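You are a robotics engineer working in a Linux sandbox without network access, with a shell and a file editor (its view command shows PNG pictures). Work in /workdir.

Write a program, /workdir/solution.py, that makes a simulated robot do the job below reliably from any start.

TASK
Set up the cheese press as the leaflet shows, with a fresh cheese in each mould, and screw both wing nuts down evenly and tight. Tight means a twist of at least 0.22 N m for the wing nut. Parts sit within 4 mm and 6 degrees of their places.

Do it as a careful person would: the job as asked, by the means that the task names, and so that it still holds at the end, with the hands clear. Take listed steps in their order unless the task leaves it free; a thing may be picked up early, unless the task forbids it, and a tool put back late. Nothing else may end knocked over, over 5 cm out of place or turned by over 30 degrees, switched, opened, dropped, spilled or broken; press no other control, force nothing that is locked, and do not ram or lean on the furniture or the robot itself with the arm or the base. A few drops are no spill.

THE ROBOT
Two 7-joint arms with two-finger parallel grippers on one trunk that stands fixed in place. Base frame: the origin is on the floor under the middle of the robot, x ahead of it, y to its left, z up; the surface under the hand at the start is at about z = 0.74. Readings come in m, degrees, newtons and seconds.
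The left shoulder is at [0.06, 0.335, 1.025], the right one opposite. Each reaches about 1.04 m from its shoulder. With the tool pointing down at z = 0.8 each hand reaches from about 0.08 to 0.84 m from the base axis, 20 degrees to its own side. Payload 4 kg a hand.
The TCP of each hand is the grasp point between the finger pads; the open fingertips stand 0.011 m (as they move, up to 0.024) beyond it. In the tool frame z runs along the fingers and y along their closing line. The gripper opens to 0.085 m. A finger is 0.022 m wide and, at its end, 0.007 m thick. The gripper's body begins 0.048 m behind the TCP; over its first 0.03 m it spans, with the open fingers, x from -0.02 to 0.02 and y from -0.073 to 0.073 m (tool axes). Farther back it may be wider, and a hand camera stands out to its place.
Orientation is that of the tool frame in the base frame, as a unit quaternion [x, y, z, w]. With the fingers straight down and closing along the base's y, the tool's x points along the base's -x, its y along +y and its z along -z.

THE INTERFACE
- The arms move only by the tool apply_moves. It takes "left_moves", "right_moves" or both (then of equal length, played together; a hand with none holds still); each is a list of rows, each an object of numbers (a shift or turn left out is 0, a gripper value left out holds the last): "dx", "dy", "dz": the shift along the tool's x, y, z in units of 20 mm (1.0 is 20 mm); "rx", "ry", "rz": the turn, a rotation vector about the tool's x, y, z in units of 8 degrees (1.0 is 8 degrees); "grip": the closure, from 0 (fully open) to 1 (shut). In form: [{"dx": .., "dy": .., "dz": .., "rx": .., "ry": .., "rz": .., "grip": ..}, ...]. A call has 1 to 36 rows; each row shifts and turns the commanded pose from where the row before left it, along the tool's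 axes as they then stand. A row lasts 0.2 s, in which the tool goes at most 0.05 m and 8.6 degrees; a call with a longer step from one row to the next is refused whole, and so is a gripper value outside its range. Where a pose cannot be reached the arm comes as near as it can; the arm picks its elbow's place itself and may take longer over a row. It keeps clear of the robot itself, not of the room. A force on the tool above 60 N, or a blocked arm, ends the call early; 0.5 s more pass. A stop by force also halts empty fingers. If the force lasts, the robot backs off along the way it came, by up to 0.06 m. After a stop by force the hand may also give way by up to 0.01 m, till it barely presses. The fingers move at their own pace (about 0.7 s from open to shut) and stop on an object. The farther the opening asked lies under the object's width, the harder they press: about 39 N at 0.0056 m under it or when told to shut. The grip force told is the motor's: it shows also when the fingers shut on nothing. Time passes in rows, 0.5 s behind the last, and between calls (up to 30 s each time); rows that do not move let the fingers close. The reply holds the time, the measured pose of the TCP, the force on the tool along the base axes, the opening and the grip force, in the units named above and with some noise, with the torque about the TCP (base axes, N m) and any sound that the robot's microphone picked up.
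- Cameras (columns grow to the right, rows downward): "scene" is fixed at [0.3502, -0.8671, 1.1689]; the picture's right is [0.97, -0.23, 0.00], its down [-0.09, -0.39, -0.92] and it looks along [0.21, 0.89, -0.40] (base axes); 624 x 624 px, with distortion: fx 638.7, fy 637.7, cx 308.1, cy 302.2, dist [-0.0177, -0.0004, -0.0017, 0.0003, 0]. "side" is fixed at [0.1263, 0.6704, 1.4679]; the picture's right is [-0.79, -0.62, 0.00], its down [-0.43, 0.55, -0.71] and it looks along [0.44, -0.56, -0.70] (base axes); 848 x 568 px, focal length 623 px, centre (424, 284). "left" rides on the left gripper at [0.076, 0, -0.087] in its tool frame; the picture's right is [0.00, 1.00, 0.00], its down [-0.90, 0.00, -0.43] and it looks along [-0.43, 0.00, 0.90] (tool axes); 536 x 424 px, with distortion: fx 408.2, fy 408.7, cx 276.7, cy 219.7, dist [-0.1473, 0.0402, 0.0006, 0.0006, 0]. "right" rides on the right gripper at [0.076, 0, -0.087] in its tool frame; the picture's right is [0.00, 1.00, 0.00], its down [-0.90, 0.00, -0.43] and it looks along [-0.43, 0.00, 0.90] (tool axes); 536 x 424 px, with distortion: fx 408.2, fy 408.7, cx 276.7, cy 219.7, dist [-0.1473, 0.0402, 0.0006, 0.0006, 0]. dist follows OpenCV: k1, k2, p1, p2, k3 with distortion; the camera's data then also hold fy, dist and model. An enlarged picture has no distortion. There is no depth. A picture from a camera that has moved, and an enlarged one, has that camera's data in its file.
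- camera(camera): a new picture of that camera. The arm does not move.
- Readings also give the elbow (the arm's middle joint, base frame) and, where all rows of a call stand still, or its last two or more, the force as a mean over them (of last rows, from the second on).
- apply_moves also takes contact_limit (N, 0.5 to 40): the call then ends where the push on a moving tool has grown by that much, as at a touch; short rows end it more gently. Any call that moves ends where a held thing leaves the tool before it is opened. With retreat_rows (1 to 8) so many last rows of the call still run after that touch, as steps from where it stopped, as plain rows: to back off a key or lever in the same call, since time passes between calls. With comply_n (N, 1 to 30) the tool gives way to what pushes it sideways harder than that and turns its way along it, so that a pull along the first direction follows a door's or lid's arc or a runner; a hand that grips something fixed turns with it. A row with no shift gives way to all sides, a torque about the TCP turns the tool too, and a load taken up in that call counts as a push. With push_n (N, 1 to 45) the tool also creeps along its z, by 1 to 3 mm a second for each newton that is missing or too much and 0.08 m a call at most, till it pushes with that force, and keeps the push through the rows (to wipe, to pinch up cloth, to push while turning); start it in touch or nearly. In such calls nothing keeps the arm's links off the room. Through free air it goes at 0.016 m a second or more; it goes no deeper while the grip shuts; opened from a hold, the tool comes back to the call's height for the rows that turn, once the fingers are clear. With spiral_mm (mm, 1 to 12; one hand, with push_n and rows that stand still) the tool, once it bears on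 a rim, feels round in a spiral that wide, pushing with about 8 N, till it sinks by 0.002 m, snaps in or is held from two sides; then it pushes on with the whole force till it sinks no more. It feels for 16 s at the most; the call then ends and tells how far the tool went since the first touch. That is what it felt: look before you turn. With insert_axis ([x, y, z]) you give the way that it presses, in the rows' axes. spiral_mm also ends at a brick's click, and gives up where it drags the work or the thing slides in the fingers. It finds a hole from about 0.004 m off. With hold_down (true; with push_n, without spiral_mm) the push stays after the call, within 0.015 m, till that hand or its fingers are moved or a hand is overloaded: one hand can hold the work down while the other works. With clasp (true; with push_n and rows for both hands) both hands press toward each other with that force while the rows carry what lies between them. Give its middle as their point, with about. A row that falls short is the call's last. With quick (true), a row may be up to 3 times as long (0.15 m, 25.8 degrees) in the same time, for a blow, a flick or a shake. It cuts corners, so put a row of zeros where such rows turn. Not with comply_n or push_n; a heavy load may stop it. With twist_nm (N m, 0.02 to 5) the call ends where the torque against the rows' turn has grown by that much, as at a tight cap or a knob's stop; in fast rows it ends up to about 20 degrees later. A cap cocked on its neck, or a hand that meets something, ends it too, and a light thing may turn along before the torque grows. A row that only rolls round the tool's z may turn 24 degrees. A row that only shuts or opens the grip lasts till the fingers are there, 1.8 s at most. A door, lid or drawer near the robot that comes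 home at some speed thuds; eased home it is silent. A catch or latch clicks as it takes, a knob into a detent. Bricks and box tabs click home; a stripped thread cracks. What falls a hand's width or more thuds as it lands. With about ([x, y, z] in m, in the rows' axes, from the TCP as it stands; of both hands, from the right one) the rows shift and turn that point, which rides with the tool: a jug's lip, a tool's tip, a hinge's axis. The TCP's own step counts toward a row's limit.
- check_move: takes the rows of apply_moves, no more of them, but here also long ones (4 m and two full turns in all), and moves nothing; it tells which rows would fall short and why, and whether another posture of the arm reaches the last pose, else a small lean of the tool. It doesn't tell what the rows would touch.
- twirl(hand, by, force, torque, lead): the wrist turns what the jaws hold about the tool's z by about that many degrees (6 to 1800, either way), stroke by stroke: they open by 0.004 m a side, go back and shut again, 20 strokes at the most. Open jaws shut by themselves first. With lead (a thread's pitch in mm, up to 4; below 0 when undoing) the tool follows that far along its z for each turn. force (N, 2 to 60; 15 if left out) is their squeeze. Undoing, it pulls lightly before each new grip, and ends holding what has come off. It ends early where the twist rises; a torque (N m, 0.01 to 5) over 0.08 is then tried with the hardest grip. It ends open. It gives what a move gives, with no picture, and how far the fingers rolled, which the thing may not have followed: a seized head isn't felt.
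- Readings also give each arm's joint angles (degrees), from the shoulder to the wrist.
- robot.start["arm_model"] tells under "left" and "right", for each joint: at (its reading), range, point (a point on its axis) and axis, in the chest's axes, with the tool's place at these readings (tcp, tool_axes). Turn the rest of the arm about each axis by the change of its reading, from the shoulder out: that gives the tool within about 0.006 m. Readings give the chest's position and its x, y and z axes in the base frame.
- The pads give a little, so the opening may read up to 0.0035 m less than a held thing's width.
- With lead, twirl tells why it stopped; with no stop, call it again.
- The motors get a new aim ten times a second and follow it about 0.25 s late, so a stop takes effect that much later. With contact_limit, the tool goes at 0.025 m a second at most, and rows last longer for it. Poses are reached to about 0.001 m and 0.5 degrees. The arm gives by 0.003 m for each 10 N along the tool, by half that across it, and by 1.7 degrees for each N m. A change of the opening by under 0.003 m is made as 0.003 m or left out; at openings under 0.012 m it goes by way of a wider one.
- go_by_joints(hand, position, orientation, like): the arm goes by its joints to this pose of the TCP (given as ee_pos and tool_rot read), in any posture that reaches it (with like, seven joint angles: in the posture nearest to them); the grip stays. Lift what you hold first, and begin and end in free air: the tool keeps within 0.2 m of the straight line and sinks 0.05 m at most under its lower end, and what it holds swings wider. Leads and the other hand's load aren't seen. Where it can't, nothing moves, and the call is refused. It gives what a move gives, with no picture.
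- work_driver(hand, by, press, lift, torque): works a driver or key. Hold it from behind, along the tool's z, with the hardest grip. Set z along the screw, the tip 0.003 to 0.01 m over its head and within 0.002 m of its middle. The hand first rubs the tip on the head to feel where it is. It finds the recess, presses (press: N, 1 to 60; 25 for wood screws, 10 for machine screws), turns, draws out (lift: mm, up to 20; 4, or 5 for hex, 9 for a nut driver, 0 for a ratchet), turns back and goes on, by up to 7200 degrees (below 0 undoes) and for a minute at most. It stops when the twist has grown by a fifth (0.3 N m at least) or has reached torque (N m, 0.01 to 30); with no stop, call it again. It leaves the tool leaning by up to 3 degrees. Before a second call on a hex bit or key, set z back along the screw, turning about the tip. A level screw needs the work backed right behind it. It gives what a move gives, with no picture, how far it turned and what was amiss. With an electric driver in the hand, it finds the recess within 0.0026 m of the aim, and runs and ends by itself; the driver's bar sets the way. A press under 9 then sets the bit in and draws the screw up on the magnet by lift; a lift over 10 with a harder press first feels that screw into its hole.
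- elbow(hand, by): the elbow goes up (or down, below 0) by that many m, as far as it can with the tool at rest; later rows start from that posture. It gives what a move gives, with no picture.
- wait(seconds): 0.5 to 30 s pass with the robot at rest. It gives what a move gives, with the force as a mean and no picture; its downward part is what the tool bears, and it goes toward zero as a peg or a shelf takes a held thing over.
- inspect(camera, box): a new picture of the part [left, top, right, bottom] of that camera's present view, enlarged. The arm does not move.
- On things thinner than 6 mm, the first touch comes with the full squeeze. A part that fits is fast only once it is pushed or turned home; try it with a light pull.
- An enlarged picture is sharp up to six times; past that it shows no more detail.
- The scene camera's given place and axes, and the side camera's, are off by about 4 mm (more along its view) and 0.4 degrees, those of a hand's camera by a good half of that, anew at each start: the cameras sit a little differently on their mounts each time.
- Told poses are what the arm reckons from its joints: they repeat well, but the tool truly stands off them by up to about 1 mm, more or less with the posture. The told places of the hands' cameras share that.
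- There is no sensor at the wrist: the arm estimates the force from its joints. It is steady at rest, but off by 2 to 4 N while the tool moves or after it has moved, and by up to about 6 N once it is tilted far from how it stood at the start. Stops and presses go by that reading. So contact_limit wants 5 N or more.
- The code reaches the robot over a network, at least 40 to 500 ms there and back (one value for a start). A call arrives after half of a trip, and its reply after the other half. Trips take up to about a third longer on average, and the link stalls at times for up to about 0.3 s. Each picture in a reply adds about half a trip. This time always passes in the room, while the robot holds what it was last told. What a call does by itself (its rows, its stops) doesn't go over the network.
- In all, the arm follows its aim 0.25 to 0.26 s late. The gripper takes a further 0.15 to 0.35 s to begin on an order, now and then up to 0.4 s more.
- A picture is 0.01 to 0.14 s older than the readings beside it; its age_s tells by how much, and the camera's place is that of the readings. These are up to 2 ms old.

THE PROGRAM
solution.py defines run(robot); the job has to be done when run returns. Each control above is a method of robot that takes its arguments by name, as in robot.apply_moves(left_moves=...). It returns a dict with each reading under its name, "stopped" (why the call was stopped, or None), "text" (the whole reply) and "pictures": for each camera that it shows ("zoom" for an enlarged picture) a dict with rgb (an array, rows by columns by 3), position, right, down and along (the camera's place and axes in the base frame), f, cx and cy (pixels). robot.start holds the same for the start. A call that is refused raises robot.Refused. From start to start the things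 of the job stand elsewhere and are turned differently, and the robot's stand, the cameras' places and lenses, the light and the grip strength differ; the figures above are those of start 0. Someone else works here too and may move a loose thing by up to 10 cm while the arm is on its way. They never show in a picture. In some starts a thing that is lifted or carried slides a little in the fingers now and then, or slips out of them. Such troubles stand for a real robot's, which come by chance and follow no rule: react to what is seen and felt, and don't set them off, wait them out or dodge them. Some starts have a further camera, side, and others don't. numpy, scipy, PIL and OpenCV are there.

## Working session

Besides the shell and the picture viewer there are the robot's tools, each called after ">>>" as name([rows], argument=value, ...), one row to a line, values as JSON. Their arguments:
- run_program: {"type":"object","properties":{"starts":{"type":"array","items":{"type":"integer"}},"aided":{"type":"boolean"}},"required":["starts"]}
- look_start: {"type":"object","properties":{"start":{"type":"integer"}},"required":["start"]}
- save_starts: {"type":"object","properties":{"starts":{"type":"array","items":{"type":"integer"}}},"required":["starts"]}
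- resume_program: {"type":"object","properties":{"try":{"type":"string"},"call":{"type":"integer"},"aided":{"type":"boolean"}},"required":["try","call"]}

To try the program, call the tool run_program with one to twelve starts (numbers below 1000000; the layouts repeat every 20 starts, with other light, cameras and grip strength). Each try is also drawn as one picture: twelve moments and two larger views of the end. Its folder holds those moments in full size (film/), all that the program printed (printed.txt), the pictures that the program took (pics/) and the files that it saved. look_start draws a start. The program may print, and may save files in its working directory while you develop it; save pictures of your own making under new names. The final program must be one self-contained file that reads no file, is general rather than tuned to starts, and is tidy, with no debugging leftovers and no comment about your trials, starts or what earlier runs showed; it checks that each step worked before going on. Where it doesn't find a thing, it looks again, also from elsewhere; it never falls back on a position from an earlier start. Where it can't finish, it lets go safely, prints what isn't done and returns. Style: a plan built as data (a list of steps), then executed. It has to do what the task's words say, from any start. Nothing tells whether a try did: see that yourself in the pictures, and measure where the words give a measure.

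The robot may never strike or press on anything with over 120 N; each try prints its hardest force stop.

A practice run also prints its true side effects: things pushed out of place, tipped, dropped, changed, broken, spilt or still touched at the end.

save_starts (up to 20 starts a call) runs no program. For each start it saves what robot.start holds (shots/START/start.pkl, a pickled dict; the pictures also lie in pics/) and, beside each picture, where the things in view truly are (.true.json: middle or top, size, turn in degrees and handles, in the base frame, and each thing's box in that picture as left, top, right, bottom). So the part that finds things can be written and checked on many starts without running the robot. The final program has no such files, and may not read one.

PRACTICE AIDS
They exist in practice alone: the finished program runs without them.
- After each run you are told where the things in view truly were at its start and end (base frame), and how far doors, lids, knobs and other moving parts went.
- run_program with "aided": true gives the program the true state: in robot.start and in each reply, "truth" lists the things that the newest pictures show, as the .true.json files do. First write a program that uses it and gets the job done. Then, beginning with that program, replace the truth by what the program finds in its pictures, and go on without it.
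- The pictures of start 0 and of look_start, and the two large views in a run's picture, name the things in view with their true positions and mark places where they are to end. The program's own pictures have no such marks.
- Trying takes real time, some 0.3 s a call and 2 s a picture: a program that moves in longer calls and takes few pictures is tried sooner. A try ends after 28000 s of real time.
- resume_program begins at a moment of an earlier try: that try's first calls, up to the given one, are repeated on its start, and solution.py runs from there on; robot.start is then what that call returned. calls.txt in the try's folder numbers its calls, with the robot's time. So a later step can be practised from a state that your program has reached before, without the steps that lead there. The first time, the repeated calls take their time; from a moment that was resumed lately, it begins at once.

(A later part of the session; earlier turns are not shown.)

>>> run_program(starts=[16], aided=true)

```text
start 16: the program ran to its end; ended at 44 s after 38 calls; force stops 0; side effects: none; picture: runs/020_start16/film.png
truly, at the start (base frame, m): cheese press base middle [0.519, 0.002, 0.819], turned -95.0 degrees; whey pan middle [0.359, 0.103, 0.75], turned -89.0 degrees; draining board middle [0.37, -0.09, 0.758], turned -90.0 degrees; cheese mould middle [0.318, 0.291, 0.765], turned -81.0 degrees; fresh cheese middle [0.47, 0.414, 0.762], turned -119.0 degrees; follower middle [0.614, 0.239, 0.755], turned -121.0 degrees; pusher block middle [0.447, -0.229, 0.755], turned -144.0 degrees; washer middle [0.547, -0.22, 0.759], turned -67.0 degrees; cheese mould middle [0.366, 0.379, 0.765], turned 105.0 degrees; fresh cheese middle [0.41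, 0.269, 0.762], turned -101.0 degrees; follower middle [0.589, 0.354, 0.755], turned -21.0 degrees; pusher block middle [0.459, -0.386, 0.755], turned -151.0 degrees; washer middle [0.566, -0.266, 0.759], turned -67.0 degrees; crossbar middle [0.658, -0.305, 0.75], turned 88.0 degrees; wing nut middle [0.379, -0.456, 0.749], turned -125.0 degrees; wing nut middle [0.682, -0.125, 0.749], turned -51.0 degrees
truly, at the end (base frame, m): cheese press base middle [0.519, 0.002, 0.819], turned -95.0 degrees; whey pan middle [0.359, 0.103, 0.75], turned -89.0 degrees; draining board middle [0.37, -0.09, 0.758], turned -90.0 degrees; cheese mould middle [0.318, 0.291, 0.765], turned -81.0 degrees; fresh cheese middle [0.47, 0.414, 0.762], turned -119.0 degrees; follower middle [0.614, 0.239, 0.755], turned -121.0 degrees; pusher block middle [0.447, -0.229, 0.755], turned -144.0 degrees; washer middle [0.547, -0.22, 0.759], turned -67.0 degrees; cheese mould middle [0.366, 0.379, 0.765], turned 105.0 degrees; fresh cheese middle [0.41, 0.269, 0.762], turned -101.0 degrees; follower middle [0.589, 0.354, 0.755], turned -21.0 degrees; pusher block middle [0.459, -0.386, 0.755], turned -151.0 degrees; washer middle [0.566, -0.266, 0.759], turned -67.0 degrees; crossbar middle [0.658, -0.305, 0.75], turned 88.0 degrees; wing nut middle [0.379, -0.456, 0.749], turned -125.0 degrees; wing nut middle [0.682, -0.125, 0.749], turned -51.0 degrees
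int 4 at its end (1 is at the shoulder); short by 0.309 m and 0.0 degrees; another posture of the arm reaches the last pose)
{'stopped': None, 'text': 'every row is in reach', 'every row is in reach': '', 'truth': [{'name': 'cheese press base', 'centre': [0.519, 0.002, 0.819], 'size': [0.29, 0.136, 0.158], 'yaw': -95.0, 'tilt': 0, 'foot_top_z': [0.74, 0.898]}, {'name': 'whey pan', 'centre': [0.359, 0.103, 0.75], 'size': [0.182, 0.094, 0.02], 'yaw': -89.0, 'tilt': 0, 'foot_top_z': [0.74, 0.76]}, {'name': 'draining board', 'centre': [0.37, -0.09, 0.758], 'size': [0.173, 0.085, 0.036], 'yaw': -90.0, 'tilt': 0, 'foot_top_z': [0.74, 0.776]}, {'name': 'cheese mould', 'centre': [0.318, 0.291, 0.765], 'size': [0.06, 0.06, 0.05], 'yaw': -81.0, 'tilt': 0, 'foot_top_z': [0.74, 0.79]}, {'name': 'fresh cheese', 'centre': [0.47, 0.414, 0.762], 'size': [0.051, 0.051, 0.044], 'yaw': -119.0, 'tilt': 0, 'foot_top_z': [0.74, 0.784]}, {'name': 'follower', 'centre': [0.614, 0.239, 0.755], 'size': [0.052, 0.052, 0.031], 'yaw': -121.0, 'tilt': 0, 'foot_top_z': [0.74, 0.771]}, {'name': 'pusher block', 'centre': [0.447, -0.229, 0.755], 'size': [0.038, 0.038, 0.03], 'yaw': -144.0, 'tilt': 0, 'foot_top_z': [0.74, 0.77]}, {'name': 'washer', 'centre': [0.547, -0.22, 0.759], 'size': [0.028, 0.028, 0.004], 'yaw': -67.0, 'tilt': 0, 'foot_top_z': [0.757, 0.761]}, {'name': 'cheese mould', 'centre': [0.366, 0.379, 0.765], 'size': [0.06, 0.06, 0.05], 'yaw': 105.0, 'tilt': 0, 'foot_top_z': [0.74, 0.79]}, {'name': 'fresh cheese', 'centre': [0.41, 0.269, 0.762], 'size': [0.051, 0.051, 0.044], 'yaw': -101.0, 'tilt': 0, 'foot_top_z': [0.74, 0.784]}, {'name': 'follower', 'centre': [0.589, 0.354, 0.755], 'size': [0.052, 0.052, 0.031], 'yaw': -21.0, 'tilt': 0, 'foot_top_z': [0.74, 0.771]}, {'name': 'pusher block',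 'centre': [0.459, -0.386, 0.755], 'size': [0.038, 0.038, 0.03], 'yaw': -151.0, 'tilt': 0, 'foot_top_z': [0.74, 0.77]}, {'name': 'washer', 'centre': [0.566, -0.266, 0.759], 'size': [0.028, 0.028, 0.004], 'yaw': -67.0, 'tilt': 0, 'foot_top_z': [0.757, 0.761]}, {'name': 'crossbar', 'centre': [0.658, -0.305, 0.75], 'size': [0.276, 0.034, 0.02], 'yaw': 88.0, 'tilt': 0, 'foot_top_z': [0.74, 0.76]}, {'name': 'wing nut', 'centre': [0.379, -0.456, 0.749], 'size': [0.048, 0.018, 0.023], 'yaw': -125.0, 'tilt': 90, 'foot_top_z': [0.74, 0.758]}, {'name': 'wing nut', 'centre': [0.682, -0.125, 0.749], 'size': [0.048, 0.018, 0.023], 'yaw': -51.0, 'tilt': 90, 'foot_top_z': [0.74, 0.758]}], 'pictures': {}}
```

```bash
cd /workdir && cut -c1-600 runs/020_start16/printed.txt
```

```text
far [ 0.5   0.1   0.5   0.08  0.08 -0.16] F [-0.8 -0.5 -0.6] 3.0
still [ 0.3  -0.3   0.    0.08  0.08  0.16] F [-0.5 -0.4 -0.9] 3.9
still [ 0.3  -0.2   0.1   0.08  0.08  0.16] F [-0.5 -0.4 -1. ] 4.8
1mm x [ 0.2  -0.2   0.1   0.16  0.16  0.16] F [-0.9 -0.5 -0.9] 5.7
1mm x [0.1  0.2  0.3  0.08 0.08 0.16] F [-1.1 -1.1  0.5] 6.6
1mm x [ 0.   -0.6   0.3   0.08  0.08  0.16] F [ 0.5 -1.9 -0.1] 7.6
1mm x [ 0.1  -0.4   0.2   0.16  0.16  0.16] F [-0.6 -0.3 -0.7] 8.4
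-.4mm y [ 0.   -0.1   0.5   0.08  0.08  0.16] F [-0.3 -0.6 -0.9] 9.3
-.4mm y [0.   0.3  0.4  0.08 0.08 0.16] F [-0.4 -0.5 -0.8] 10.2
-.4mm y [-0.1  -0.8   0.3   0.08  0.08  0.16] F [ 0.3 -1.  -1.4] 11.1
down5 [ 0.4  -0.5   0.2   0.08  0.08  0.16] F [-0.9 -0.5 -0.3] 12.2
down5 [ 0.1  -0.5   0.1   0.16  0.16  0.16] F [-0.3 -0.8 -0.4] 13.3
down5 [ 0.4  -0.7   0.6   0.08  0.08  0.16] F [-0.9 -0.5  0.1] 14.3
down15 [-0.2  -0.5   0.6   0.16  0.16  0.16] F [ 0.3 -2.2 -0.3] 15.8
down15 [ 0.1  -0.2  -0.2   0.16  0.16  0.16] F [-1.3 -1.5 -0.1] 17.3
grip [-0.1  0.   0.1]
grip [-0.1  0.   0.1]
up [-0.1  -0.7   0.3   0.16  0.    0.16] F [-0.4  0.1 -0.9] 22.1
far [ 0.1   0.    0.7  -0.01  0.36 -0.23] F [-0.5 -1.7  0. ] 24.2
still [-0.3  -0.2   0.2   0.03  0.25 -0.12] F [ 0.1 -1.1  0.5] 25.1
still [-0.3  -0.2   0.2   0.03  0.25 -0.12] F [ 0.1 -1.1  0.5] 26.0
1mm x [ 0.2   0.3   0.4   0.03  0.25 -0.01] F [-0.1 -1.  -0.9] 26.9
1mm x [-0.2  -0.8   0.2   0.03  0.25 -0.12] F [-0.2 -1.2 -0.6] 27.8
1mm x [-0.5   0.4  -0.1   0.03  0.25 -0.12] F [ 0.1  0.2 -0.1] 28.7
1mm x [-0.1   0.7  -0.1   0.03  0.25 -0.12] F [-0.4 -0.6 -0.8] 29.6
-.4mm y [-0.7   0.1   0.    0.03  0.25 -0.12] F [ 0.4 -0.1 -0.8] 30.5
-.4mm y [-0.8   0.6   0.1   0.03  0.25 -0.12] F [ 0.4 -0.2 -0.7] 31.4
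-.4mm y [ 0.1   0.1  -0.3   0.03  0.25 -0.12] F [-0.4 -0.5  0.5] 32.2
down5 [-0.2  -0.1   0.7   0.03  0.25 -0.12] F [-0.9 -0.3  0.1] 33.3
down5 [-0.1   0.2   0.1   0.03  0.25 -0.12] F [-1.9 -1.5  0.1] 34.4
down5 [-0.2   0.7   0.1   0.03  0.25 -0.12] F [-0.1 -1.8 -0.2] 35.5
down15 [-0.5   0.5  -0.    0.03  0.25 -0.12] F [-0.1 -1.6  0.4] 37.0
down15 [ 0.   -0.3  -0.5   0.03  0.25 -0.12] F [-0.9  0.1 -0.9] 38.5
grip [ 0.  -0.1 -0.3]
grip [ 0.  -0.1 -0.3]
up [-0.7  -0.3   1.2   0.07  0.15 -0.12] F [ 0.2 -0.5 -0.5] 43.4
right hand would fall short: row 1, 2 (row 1: joint 4 at its end (1 is at the shoulder); short by 0.309 m and 0.0 degrees; another posture of the arm reaches the last pose)
{'stopped': None, 'text': 'every row is in reach', 'every row is in reach': '', 'truth': [{'name': 'cheese press base', 'centre': [0.519, 0.002, 0.819], 'size': [0.29, 0.136, 0.158], 'yaw': -95.0, 'tilt': 0, 'foot_top_z': [0.74, 0.898]}, {'name': 'whey pan', 'centre': [0.359, 0.103, 0.75], 'size': [0.182, 0.094, 0.02], 'yaw': -89.0, 'tilt': 0, 'foot_top_z': [0.74, 0.76]}, {'name': 'draining board', 'centre': [0.37, -0.09, 0.758], 'size': [0.173, 0.085, 0.036], 'yaw': -90.0, 'tilt': 0, 'foot_top_z': [0.74, 0.776]}, {'name': 'cheese mould', 'centre': [0.318, 0.291, 0.765], 'size': [0.06, 0.06, 0
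```

```bash
cd /workdir && cut -c1-260 runs/019_start16/printed.txt; for r in 015 016 017 018; do echo == $r; cut -c1-200 runs/${r}_start16/printed.txt | head -24; done; python3 - <<'E'
import pickle
for s in range(20):
    d=pickle.load(open(f'/workdir/shots/{s}/start.pkl','rb')); print(d['chest position'],end=' ')
print(d.keys()); print({k:(v if k!='rgb' else 0) for k,v in d['pictures']['left'].items()})
E
```

```text
run -1 93.0 [0.891, 0.914] -0.07 [-1.1 -0.9  1.2] 599.9
run -1 6.0 [0.891, 0.914] 0.02 [-1.  -3.9  0.4] 611.5
run -1 -81.0 [0.891, 0.914] -0.04 [-1.4 -1.1  1. ] 618.6
run -1 -168.0 [0.89, 0.913] -0.1 [ 0.5 -2.2 -0.3] 630.2
run -1 105.0 [0.89, 0.913] -0.04 [ 1.1  0.  -1. ] 637.5
run -1 16.0 [0.89, 0.913] -0.05 [-0.5 -4.8  0.9] 649.1
run -1 -71.0 [0.89, 0.913] -0.07 [-1.4 -1.5  0.2] 656.4
run -1 -158.0 [0.889, 0.912] -0.08 [-0.6 -4.7  0.2] 668.1
run -1 116.0 [0.889, 0.912] -0.01 [ 0.  -1.6  0.8] 675.3
run -1 24.0 [0.889, 0.912] -0.02 [ 0.3 -3.6  0.4] 686.9
run -1 -62.0 [0.888, 0.911] -0.04 [-1.4 -1.2  1.1] 694.1
run -1 -69.0 [0.888, 0.911] 0.03 [ 0.5 -1.3  1. ] 705.1
run 1 153.0 [0.889, 0.912] 0.0 [-0.6 -2.4  0.3] 712.8
run 1 67.0 [0.889, 0.912] 0.0 [-1.  -0.8  1.4] 724.6
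run 1 -20.0 [0.889, 0.912] -0.09 [-0.8 -2.5 -0.6] 732.0
-1 -74.0 -0.03 1:-0.09 6:0.00 11:0.02 16:0.03 21:0.05 26:-0.02 31:-0.04 36:-0.06 41:0.04 46:-0.01 51:-0.06 56:-0.09 | -0.02 -130.0 0.888 -95.0 [0.864, 0.884] []
1 -22.0 -0.01 1:-0.04 6:-0.03 11:0.06 16:-0.03 21:-0.03 26:-0.04 31:-0.09 36:-0.06 41:-0.05 46:0.04 51:-0.11 56:0.02 | 0.11 -78.0 0.889 -95.0 [0.864, 0.884] []
-1 -130.0 -0.02 3:-0.06 7:0.06 11:0.00 20:-0.03 21:-0.12 28:0.01 33:0.05 37:-0.04 42:-0.05 46:0.01 51:-0.03 56:-0.08 | -0.04 174.0 0.888 -95.0 [0.864, 0.884] []
1 -78.0 0.01 1:-0.03 6:0.03 11:-0.12 16:-0.08 22:-0.01 26:0.01 32:0.07 37:0.00 41:-0.08 48:0.03 51:-0.07 57:-0.03 | 0.00 -135.0 0.888 -95.0 [0.864, 0.884] []
-1 174.0 -0.05 2:-0.02 6:-0.07 11:0.04 16:0.07 21:-0.10 26:-0.05 31:-0.06 36:-0.05 41:0.05 46:0.01 51:-0.03 56:-0.06 | -0.06 118.0 0.888 -95.0 [0.864, 0.884] []
1 -135.0 -0.16 1:-0.01 6:0.01 11:-0.08 17:0.07 21:0.04 27:-0.04 31:-0.11 36:-0.07 41:0.00 46:-0.05 51:-0.08 56:-0.01 | -0.11 169.0 0.888 -95.0 [0.864, 0.884] []
-1 118.0 -0.11 1:0.02 6:0.03 12:-0.06 17:0.05 21:-0.07 26:-0.01 31:0.07 36:0.00 41:0.02 46:-0.10 51:0.01 56:0.07 | -0.01 62.0 0.888 -95.0 [0.863, 0.884] []
1 169.0 0.07 2:-0.02 6:-0.02 11:0.11 16:0.00 21:-0.03 26:0.05 31:-0.04 36:-0.03 41:0.02 46:-0.05 51:-0.01 56:0.01 | -0.08 113.0 0.888 -95.0 [0.864, 0.884] []
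-1 62.0 -0.15 1:0.09 6:-0.03 10:0.12 15:0.06 20:0.02 25:0.10 30:0.08 35:-0.06 40:0.07 45:0.10 56:0.02 60:0.10 | -0.01 1.0 0.887 -95.0 [0.863, 0.884] []
1 113.0 -0.10 1:0.02 6:0.01 11:0.09 16:-0.01 21:0.02 26:0.05 31:-0.02 36:0.07 41:0.07 46:0.00 51:0.03 56:-0.05 | 0.06 57.0 0.888 -95.0 [0.863, 0.884] []
-1 1.0 -0.03 0:0.10 5:0.17 10:0.08 15:0.22 19:0.15 25:0.20 29:0.19 34:0.00 44:0.14 49:0.27 54:0.24 59:0.27 | -0.05 -58.0 0.887 -95.0 [0.863, 0.884] []
1 57.0 0.00 1:0.07 5:0.08 10:0.06 15:0.00 20:0.01 25:-0.03 30:0.07 35:0.08 40:0.11 45:0.14 50:0.05 55:0.14 | -0.11 2.0 0.888 -95.0 [0.863, 0.884] []
-1 -58.0 0.00 0:0.06 7:0.17 12:0.26 17:0.27 22:0.34 27:0.31 31:0.40 36:0.46 41:0.46 46:0.48 51:0.44 52:0.27 | -0.01 -110.0 0.887 -95.0 [0.863, 0.884] []
1 2.0 -0.06 1:0.00 5:0.04 9:0.18 15:0.19 25:-0.08 30:0.13 35:0.24 40:0.14 45:0.09 50:0.21 55:0.17 59:0.18 | -0.02 -57.0 0.888 -95.0 [0.863, 0.884] []
-1 -110.0 0.02 0:0.12 0:0.76 | -0.08 -110.0 0.887 -95.0 [0.863, 0.884] []
1 -57.0 -0.10 1:-0.04 4:0.14 9:0.24 14:0.18 19:0.22 29:0.13 33:0.24 38:0.35 43:0.34 43:0.19 44:1.48 | 0.04 -101.0 0.887 -96.0 [0.863, 0.883] []
-1 -111.0 -0.02 0:0.84 | 0.03 -111.0 0.887 -96.0 [0.863, 0.883] []
1 -101.0 -0.07 0:0.16 0:0.98 | -0.03 -101.0 0.887 -96.0 [0.863, 0.883] []
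== 015
start z 0.892 yaw 180.0 F [-1.4 -1.4 -1. ] Tz -0.07 w 0.0605 z 0.9706 hy 151.3 | base [0.518, 0.002] -95.0 bar [0.864, 0.884]  []
shut z 0.892 yaw 179.0 F [ 4.4 -2.5  0.8] Tz -0.07 w 0.0481 z 0.9216 hy -90.2 | base [0.518, 0.002] -95.0 bar [0.864, 0.884]  []
turn z 0.891 yaw -1.0 F [ 4.3 -2.3  1.9] Tz -0.05 w 0.0481 z 0.9211 hy 89.5 | base [0.518, 0.002] -95.0 bar [0.864, 0.884]  []
turn z 0.89 yaw 179.0 F [ 0.  -2.6  2.5] Tz 0.02 w 0.0481 z 0.9203 hy 89.8 | base [0.518, 0.002] -95.0 bar [0.864, 0.884]  []
turn z 0.89 yaw -1.0 F [-3.7 -6.1  0.7] Tz -0.12 w 0.0481 z 0.9194 hy 89.6 | base [0.518, 0.002] -95.0 bar [0.864, 0.884]  []
turn z 0.889 yaw 179.0 F [-1.6 -6.   0.8] Tz 0.02 w 0.0481 z 0.9186 hy 89.5 | base [0.518, 0.002] -95.0 bar [0.864, 0.884]  []
shut z 0.889 yaw 179.0 F [-2.7 -3.5  0. ] Tz -0.13 w 0.0481 z 0.9181 hy -90.2 | base [0.518, 0.002] -95.0 bar [0.864, 0.884]  []
  step z 0.889 yaw 159.0 F [-2.7 -4.9  1.4] Tz -0.11 w 0.0481 z 0.9181 hy -110.2 | base [0.518, 0.002] -95.0 bar [0.864, 0.884]  []
  step z 0.889 yaw 139.0 F [-5.8 -4.4 -0.1] Tz -0.06 w 0.0481 z 0.918 hy -130.3 | base [0.518, 0.002] -95.0 bar [0.864, 0.884]  []
  step z 0.889 yaw 119.0 F [-3.2 -4.8  1.5] Tz 0.02 w 0.0481 z 0.9179 hy -150.2 | base [0.518, 0.002] -95.0 bar [0.864, 0.884]  []
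  step z 0.889 yaw 99.0 F [-2.  -3.8  0.3] Tz 0.0 w 0.0481 z 0.9179 hy -169.9 | base [0.518, 0.002] -95.0 bar [0.864, 0.884]  []
  step z 0.889 yaw 79.0 F [-3.  -3.3  0. ] Tz -0.02 w 0.0481 z 0.9178 hy 169.8 | base [0.518, 0.002] -95.0 bar [0.864, 0.884]  []
  step z 0.889 yaw 59.0 F [-3.8 -1.   0.5] Tz -0.03 w 0.0481 z 0.9177 hy 149.7 | base [0.518, 0.002] -95.0 bar [0.864, 0.884]  []
  step z 0.889 yaw 39.0 F [-3.7 -1.2  0.3] Tz -0.07 w 0.0481 z 0.9176 hy 129.7 | base [0.518, 0.002] -95.0 bar [0.864, 0.884]  []
  step z 0.889 yaw 19.0 F [-2.  -2.9  0.1] Tz -0.06 w 0.0481 z 0.9176 hy 109.7 | base [0.518, 0.002] -95.0 bar [0.864, 0.884]  []
  step z 0.889 yaw -1.0 F [-0.3 -0.7  0. ] Tz -0.01 w 0.0481 z 0.9175 hy 89.8 | base [0.518, 0.002] -95.0 bar [0.864, 0.884]  []
shut z 0.889 yaw -1.0 F [-0.7 -1.5 -0.4] Tz -0.13 w 0.0481 z 0.9178 hy -90.2 | base [0.518, 0.002] -95.0 bar [0.864, 0.884]  []
  step z 0.889 yaw -21.0 F [ 0.  -1.6  0.5] Tz -0.15 w 0.0481 z 0.9178 hy -110.1 | base [0.518, 0.002] -95.0 bar [0.864, 0.884]  []
  step z 0.888 yaw -42.0 F [-0.3 -2.6  0.7] Tz -0.1 w 0.0481 z 0.9177 hy -130.3 | base [0.518, 0.002] -95.0 bar [0.864, 0.884]  []
  step z 0.888 yaw -62.0 F [ 0.  -2.1  0.1] Tz -0.11 w 0.0481 z 0.9176 hy -150.3 | base [0.518, 0.002] -95.0 bar [0.864, 0.884]  []
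  step z 0.888 yaw -82.0 F [ 1.  -2.7 -0.2] Tz -0.03 w 0.0481 z 0.9176 hy -170.2 | base [0.518, 0.002] -95.0 bar [0.864, 0.884]  []
  step z 0.888 yaw -101.0 F [ 0.3 -1.2  0.7] Tz -0.03 w 0.0481 z 0.9175 hy 169.8 | base [0.518, 0.002] -95.0 bar [0.864, 0.884]  []
  step z 0.888 yaw -122.0 F [-0.9 -1.1  0.9] Tz -0.1 w 0.0481 z 0.9175 hy 149.9 | base [0.518, 0.002] -95.0 bar [0.864, 0.884]  []
  step z 0.888 yaw -141.0 F [-1.9 -1.6  0.6] Tz -0.09 w 0.0481 z 0.9174 hy 129.9 | base [0.518, 0.002] -95.0 bar [0.864, 0.884]  []
== 016
start z 0.888 yaw 21.0 F [-1.1 -1.4  0.5] Tz -0.05 w 0.0599 hy -131.3 | base [0.517, 0.002] -95.0 bar [0.863, 0.884]  {}
shut z 0.888 yaw 21.0 F [-2.  -0.8  1.3] Tz -0.08 w 0.0181 hy 20.9 | base [0.517, 0.002] -95.0 bar [0.863, 0.884]  {}
twirl 0.3 14s z 0.888 yaw 0.0 F [-1.1 -1.8 -0.2] Tz -0.07 w 0.0281 hy 20.5 | base [0.517, 0.002] -95.0 bar [0.863, 0.884] the twist at the wrist rose to the torque asked for {'fingers rolled': 31.0, '
start z 0.887 yaw -169.0 F [-0.4 -3.2  0.7] Tz -0.07 w 0.0281 hy 20.5 | base [0.517, 0.002] -95.0 bar [0.863, 0.884]  {}
shut z 0.887 yaw -169.0 F [-1.1 -4.2  1.4] Tz -0.11 w 0.0181 hy 10.9 | base [0.517, 0.002] -95.0 bar [0.863, 0.884]  {}
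twirl 0.3 12s z 0.887 yaw -169.0 F [-0.7 -2.7  1.2] Tz 0.01 w 0.0281 hy -15.1 | base [0.517, 0.002] -95.0 bar [0.863, 0.884] the twist at the wrist rose to the torque asked for {'fingers rolled': 22.0
start z 0.888 yaw 0.0 F [-0.7 -2.9  0.1] Tz -0.12 w 0.0281 hy -15.1 | base [0.517, 0.002] -95.0 bar [0.863, 0.884]  {}
shut z 0.888 yaw 0.0 F [ 0.1 -2.4  0.3] Tz -0.11 w 0.0181 hy -0.1 | base [0.517, 0.002] -95.0 bar [0.863, 0.884]  {}
twirl 0.5 12s z 0.888 yaw 0.0 F [-1.2 -1.8  0.2] Tz -0.08 w 0.0273 hy -30.5 | base [0.517, 0.002] -95.0 bar [0.863, 0.884] the twist at the wrist rose to the torque asked for {'fingers rolled': 21.0, 
start z 0.887 yaw -169.0 F [-1.9 -3.5 -1.5] Tz -0.01 w 0.0273 hy -30.5 | base [0.517, 0.002] -95.0 bar [0.863, 0.884]  {}
shut z 0.887 yaw -169.0 F [-0.1 -2.3  0.1] Tz -0.11 w 0.0181 hy 11.0 | base [0.517, 0.002] -95.0 bar [0.863, 0.884]  {}
twirl 0.5 12s z 0.887 yaw -173.0 F [-0.9 -2.8  1.1] Tz -0.15 w 0.0273 hy -23.0 | base [0.517, 0.002] -95.0 bar [0.863, 0.884] the twist at the wrist rose to the torque asked for {'fingers rolled': 21.
== 017
start 0.0 F [-0.7 -2.6 -0.1] Tz -0.08 w 0.0273 0.1 hy -23.0 | [0.517, 0.002] -95.0  {}
shut 0.0 F [-1.2 -5.5  1.2] Tz -0.03 w 0.0181 36.9 hy 0.1 | [0.517, 0.002] -95.0  {}
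  0.0 F [-0.5 -4.4 -0.3] Tz 0.23 w 0.0181 36.6 hy -3.7 | [0.517, 0.002] -95.0  {}
  0.0 F [ 1.8 -2.9  1. ] Tz -0.03 w 0.0175 36.6 hy -7.6 | [0.517, 0.002] -95.0  {}
  0.0 F [ 0.5 -4.1 -0.2] Tz -0.05 w 0.0175 36.6 hy -11.7 | [0.517, 0.002] -95.0  {}
  0.0 F [-2.  -6.4 -0.1] Tz -0.13 w 0.0173 36.9 hy -15.9 | [0.517, 0.002] -95.0  {}
  0.0 F [-1.4 -5.8 -0.1] Tz 0.06 w 0.0167 36.8 hy -19.9 | [0.517, 0.002] -95.0  {}
  0.0 F [-2.4 -7.7  0.3] Tz 0.18 w 0.0167 37.0 hy -23.4 | [0.517, 0.002] -95.0  {}
  0.0 F [-0.1 -5.   1. ] Tz 0.29 w 0.0173 37.3 hy -27.2 | [0.517, 0.002] -95.0  {}
  0.0 F [-1.5 -5.9  0.8] Tz 0.7 w 0.0173 37.2 hy -30.6 | [0.517, 0.002] -95.0  {}
  -1.0 F [ 1.6 -5.5  0.4] Tz 1.11 w 0.0181 36.5 hy -33.8 | [0.516, 0.002] -96.0  {}
  -7.0 F [ 0.3 -4.7  1. ] Tz 0.43 w 0.0181 36.5 hy -38.6 | [0.505, 0.004] -102.0  {}
  -10.0 F [ 0.9 -7.7  0.1] Tz 0.57 w 0.0181 36.9 hy -42.6 | [0.498, 0.005] -105.0  {}
  -14.0 F [ 0.6 -5.3  0.7] Tz 0.77 w 0.0181 36.8 hy -46.4 | [0.491, 0.007] -109.0  {}
  -19.0 F [ 0.9 -5.4  0.9] Tz 0.55 w 0.0181 36.6 hy -50.9 | [0.482, 0.011] -114.0  {}
  -23.0 F [ 0.4 -6.8  1.2] Tz 0.61 w 0.0181 36.9 hy -54.8 | [0.475, 0.014] -118.0  {}
  -26.0 F [ 0.7 -6.7  0.1] Tz 0.74 w 0.0181 36.7 hy -58.4 | [0.469, 0.017] -121.0  {}
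  -31.0 F [ 0.2 -4.1 -0.4] Tz 0.67 w 0.0181 36.5 hy -62.9 | [0.461, 0.023] -126.0  {}
  -35.0 F [-1.4 -8.8  0. ] Tz 0.63 w 0.0181 36.4 hy -66.8 | [0.454, 0.027] -129.0  {}
  -38.0 F [ 0.8 -5.3  0.2] Tz 0.65 w 0.0181 36.5 hy -70.5 | [0.449, 0.034] -133.0  {}
  -43.0 F [-0.3 -4.   0.9] Tz 0.54 w 0.0181 36.6 hy -74.8 | [0.443, 0.04] -137.0  {}
  -46.0 F [-1.8 -5.8  0.8] Tz 0.81 w 0.0184 36.6 hy -78.6 | [0.438, 0.043] -141.0  {}
open -46.0 F [-0.3 -2.4 -0.2] Tz -0.07 w 0.04 0.1 hy -78.6 | [0.438, 0.043] -141.0  {}
start 141.0 F [-0.7 -2.3 -1. ] Tz -0.06 w 0.04 0.1 hy -79.6 | [0.438, 0.043] -141.0  {}
== 018
run -1 -44.0 [0.891, 0.914] -0.01 [-1.6 -3.9  0.1] 606.4
run -1 95.0 [0.89, 0.913] -0.01 [-0.3 -1.9  0.8] 620.8
run -1 11.0 [0.89, 0.913] 0.05 [-0.3 -1.4  0.8] 628.9
SHORT [ -0.8     -1.8    -10.6      0.0258   0.1104   0.5841]
run -1 148.0 [0.889, 0.912] -0.02 [-2.5 -3.3  0.1] 648.1
run -1 51.0 [0.889, 0.912] -0.09 [-0.6 -1.9  1. ] 660.4
run 1 -125.0 [0.89, 0.913] -0.07 [ 1.6 -3.8 -0.5] 670.1
SHORT [ -2.       0.1    -25.2      0.1134   0.0202   0.5839]
run 1 -133.0 [0.89, 0.913] -0.07 [-1.1 -1.7 -0.6] 677.3
SHORT [ -1.3      0.5    -23.5      0.1127   0.0208   0.5845]
-1 50.0 -0.07 0:0.03 1:0.02 7:-0.01 12:-0.01 18:0.00 25:0.03 29:0.01 35:-0.03 42:0.00 47:0.01 48:-0.10 48:-0.04 | -0.02 2.0 0.889 -94.0 [0.864, 0.884] []
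1 -89.0 -0.03 0:0.06 0:0.05 5:-0.04 13:0.05 14:0.01 21:-0.05 26:-0.03 31:0.02 36:0.07 40:-0.09 44:0.00 46:-0.07 | -0.10 -135.0 0.89 -94.0 [0.864, 0.884] []
-1 2.0 -0.10 0:-0.16 0:-0.03 2:0.07 6:-0.02 11:-0.05 16:0.01 21:0.01 26:0.05 31:-0.06 36:0.01 41:0.03 46:0.02 | -0.05 -44.0 0.888 -94.0 [0.864, 0.884] []
1 -135.0 -0.06 0:-0.10 0:-0.01 0:0.00 4:-0.05 6:-0.05 7:0.05 8:0.00 10:0.03 10:0.04 12:-0.13 13:-0.05 13:-0.14 | -0.13 -149.0 0.89 -94.0 [0.864, 0.884] []
SHORT [-2.5     6.2    -1.2     0.1933  0.5401  0.6922]
SHORT [ 1.4     1.7     4.7941  0.5568 -0.5296  0.1736]
-1 -44.0 0.11 21:-0.03 21:-0.13 22:-0.05 22:-0.04 22:0.01 27:-0.06 30:-0.06 35:0.03 40:0.04 44:0.02 49:-0.02 55:0.05 | -0.04 -98.0 0.888 -94.0 [0.864, 0.884] []
SHORT [-1.3    -1.2    -5.1    -0.2847  0.2244 -0.159 ]
1 -148.0 -0.07 0:-0.06 0:-0.01 2:-0.02 7:-0.08 12:-0.02 17:-0.07 22:0.01 27:0.05 32:-0.01 37:-0.07 42:-0.14 47:-0.03 | 0.01 165.0 0.89 -94.0 [0.864, 0.884] []
-1 -98.0 -0.05 0:-0.09 0:-0.11 2:-0.03 7:-0.01 12:-0.03 17:-0.01 22:-0.07 27:-0.01 32:-0.06 37:0.08 42:0.01 47:0.01 | -0.10 -145.0 0.888 -94.0 [0.864, 0.884] []
1 165.0 0.03 0:-0.02 0:-0.09 2:-0.06 7:-0.06 12:-0.06 17:-0.03 22:0.03 27:0.04 32:-0.05 37:-0.06 42:0.00 47:0.03 | -0.03 118.0 0.889 -94.0 [0.864, 0.884] []
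-1 -145.0 -0.04 0:-0.13 0:-0.11 2:-0.06 7:-0.06 12:-0.06 18:-0.03 24:-0.04 25:0.01 30:-0.04 32:-0.04 35:-0.02 37:-0.06 | -0.08 -171.0 0.888 -96.0 [0.864, 0.884] []
SHORT [-0.5    -1.      4.0941 -0.0501  0.1541 -0.0013]
1 115.0 -0.09 12:-0.07 12:-0.08 12:-0.09 12:-0.01 17:0.02 21:-0.01 26:-0.07 33:-0.02 33:0.03 40:0.07 45:-0.07 49:-0.02 | -0.08 66.0 0.889 -97.0 [0.864, 0.884] []
[0.0, 0.0, 1.0247] [0.0001, 0.0002, 1.0248] [-0.0, 0.0001, 1.025] [0.0, -0.0001, 1.0247] [-0.0001, 0.0, 1.0248] [0.0002, -0.0001, 1.0246] [-0.0001, -0.0001, 1.0247] [-0.0002, 0.0002, 1.0247] [0.0001, -0.0, 1.0249] [0.0003, 0.0001, 1.0247] [0.0, -0.0001, 1.0248] [0.0, 0.0001, 1.0248] [0.0002, 0.0002, 1.025] [0.0, -0.0001, 1.0248] [-0.0001, -0.0, 1.025] [-0.0, -0.0002, 1.0247] [0.0002, 0.0001, 1.0249] [-0.0, -0.0002, 1.0246] [0.0001, -0.0, 1.0249] [0.0, -0.0001, 1.0248] dict_keys(['stopped', 'text', 'clock', 'left_ee_pos', 'left_tool_rot', 'left_ft_force', 'left_ft_torque', 'left_grip_width', 'left_finger_force', 'left_joint angles', 'left_elbow', 'right_ee_pos', 'right_tool_rot', 'right_ft_force', 'right_ft_torque', 'right_grip_width', 'right_finger_force', 'right_joint angles', 'right_elbow', 'chest position', 'chest axes', 'pictures', 'arm_model'])
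{'position': array([0.412 , 0.2408, 1.1288]), 'right': array([ 0.0017,  1.    , -0.0012]), 'down': array([ 9.015e-01, -9.000e-04,  4.329e-01]), 'along': array([ 0.4329, -0.0018, -0.9015]), 'f': 408.2, 'cx': 276.7, 'cy': 219.7, 'fy': 408.7, 'dist': array([-0.1473,  0.0402,  0.0006,  0.0006,  0.    ]), 'model': 'radial', 'age_s': 0.033, 'rgb': 0}
```

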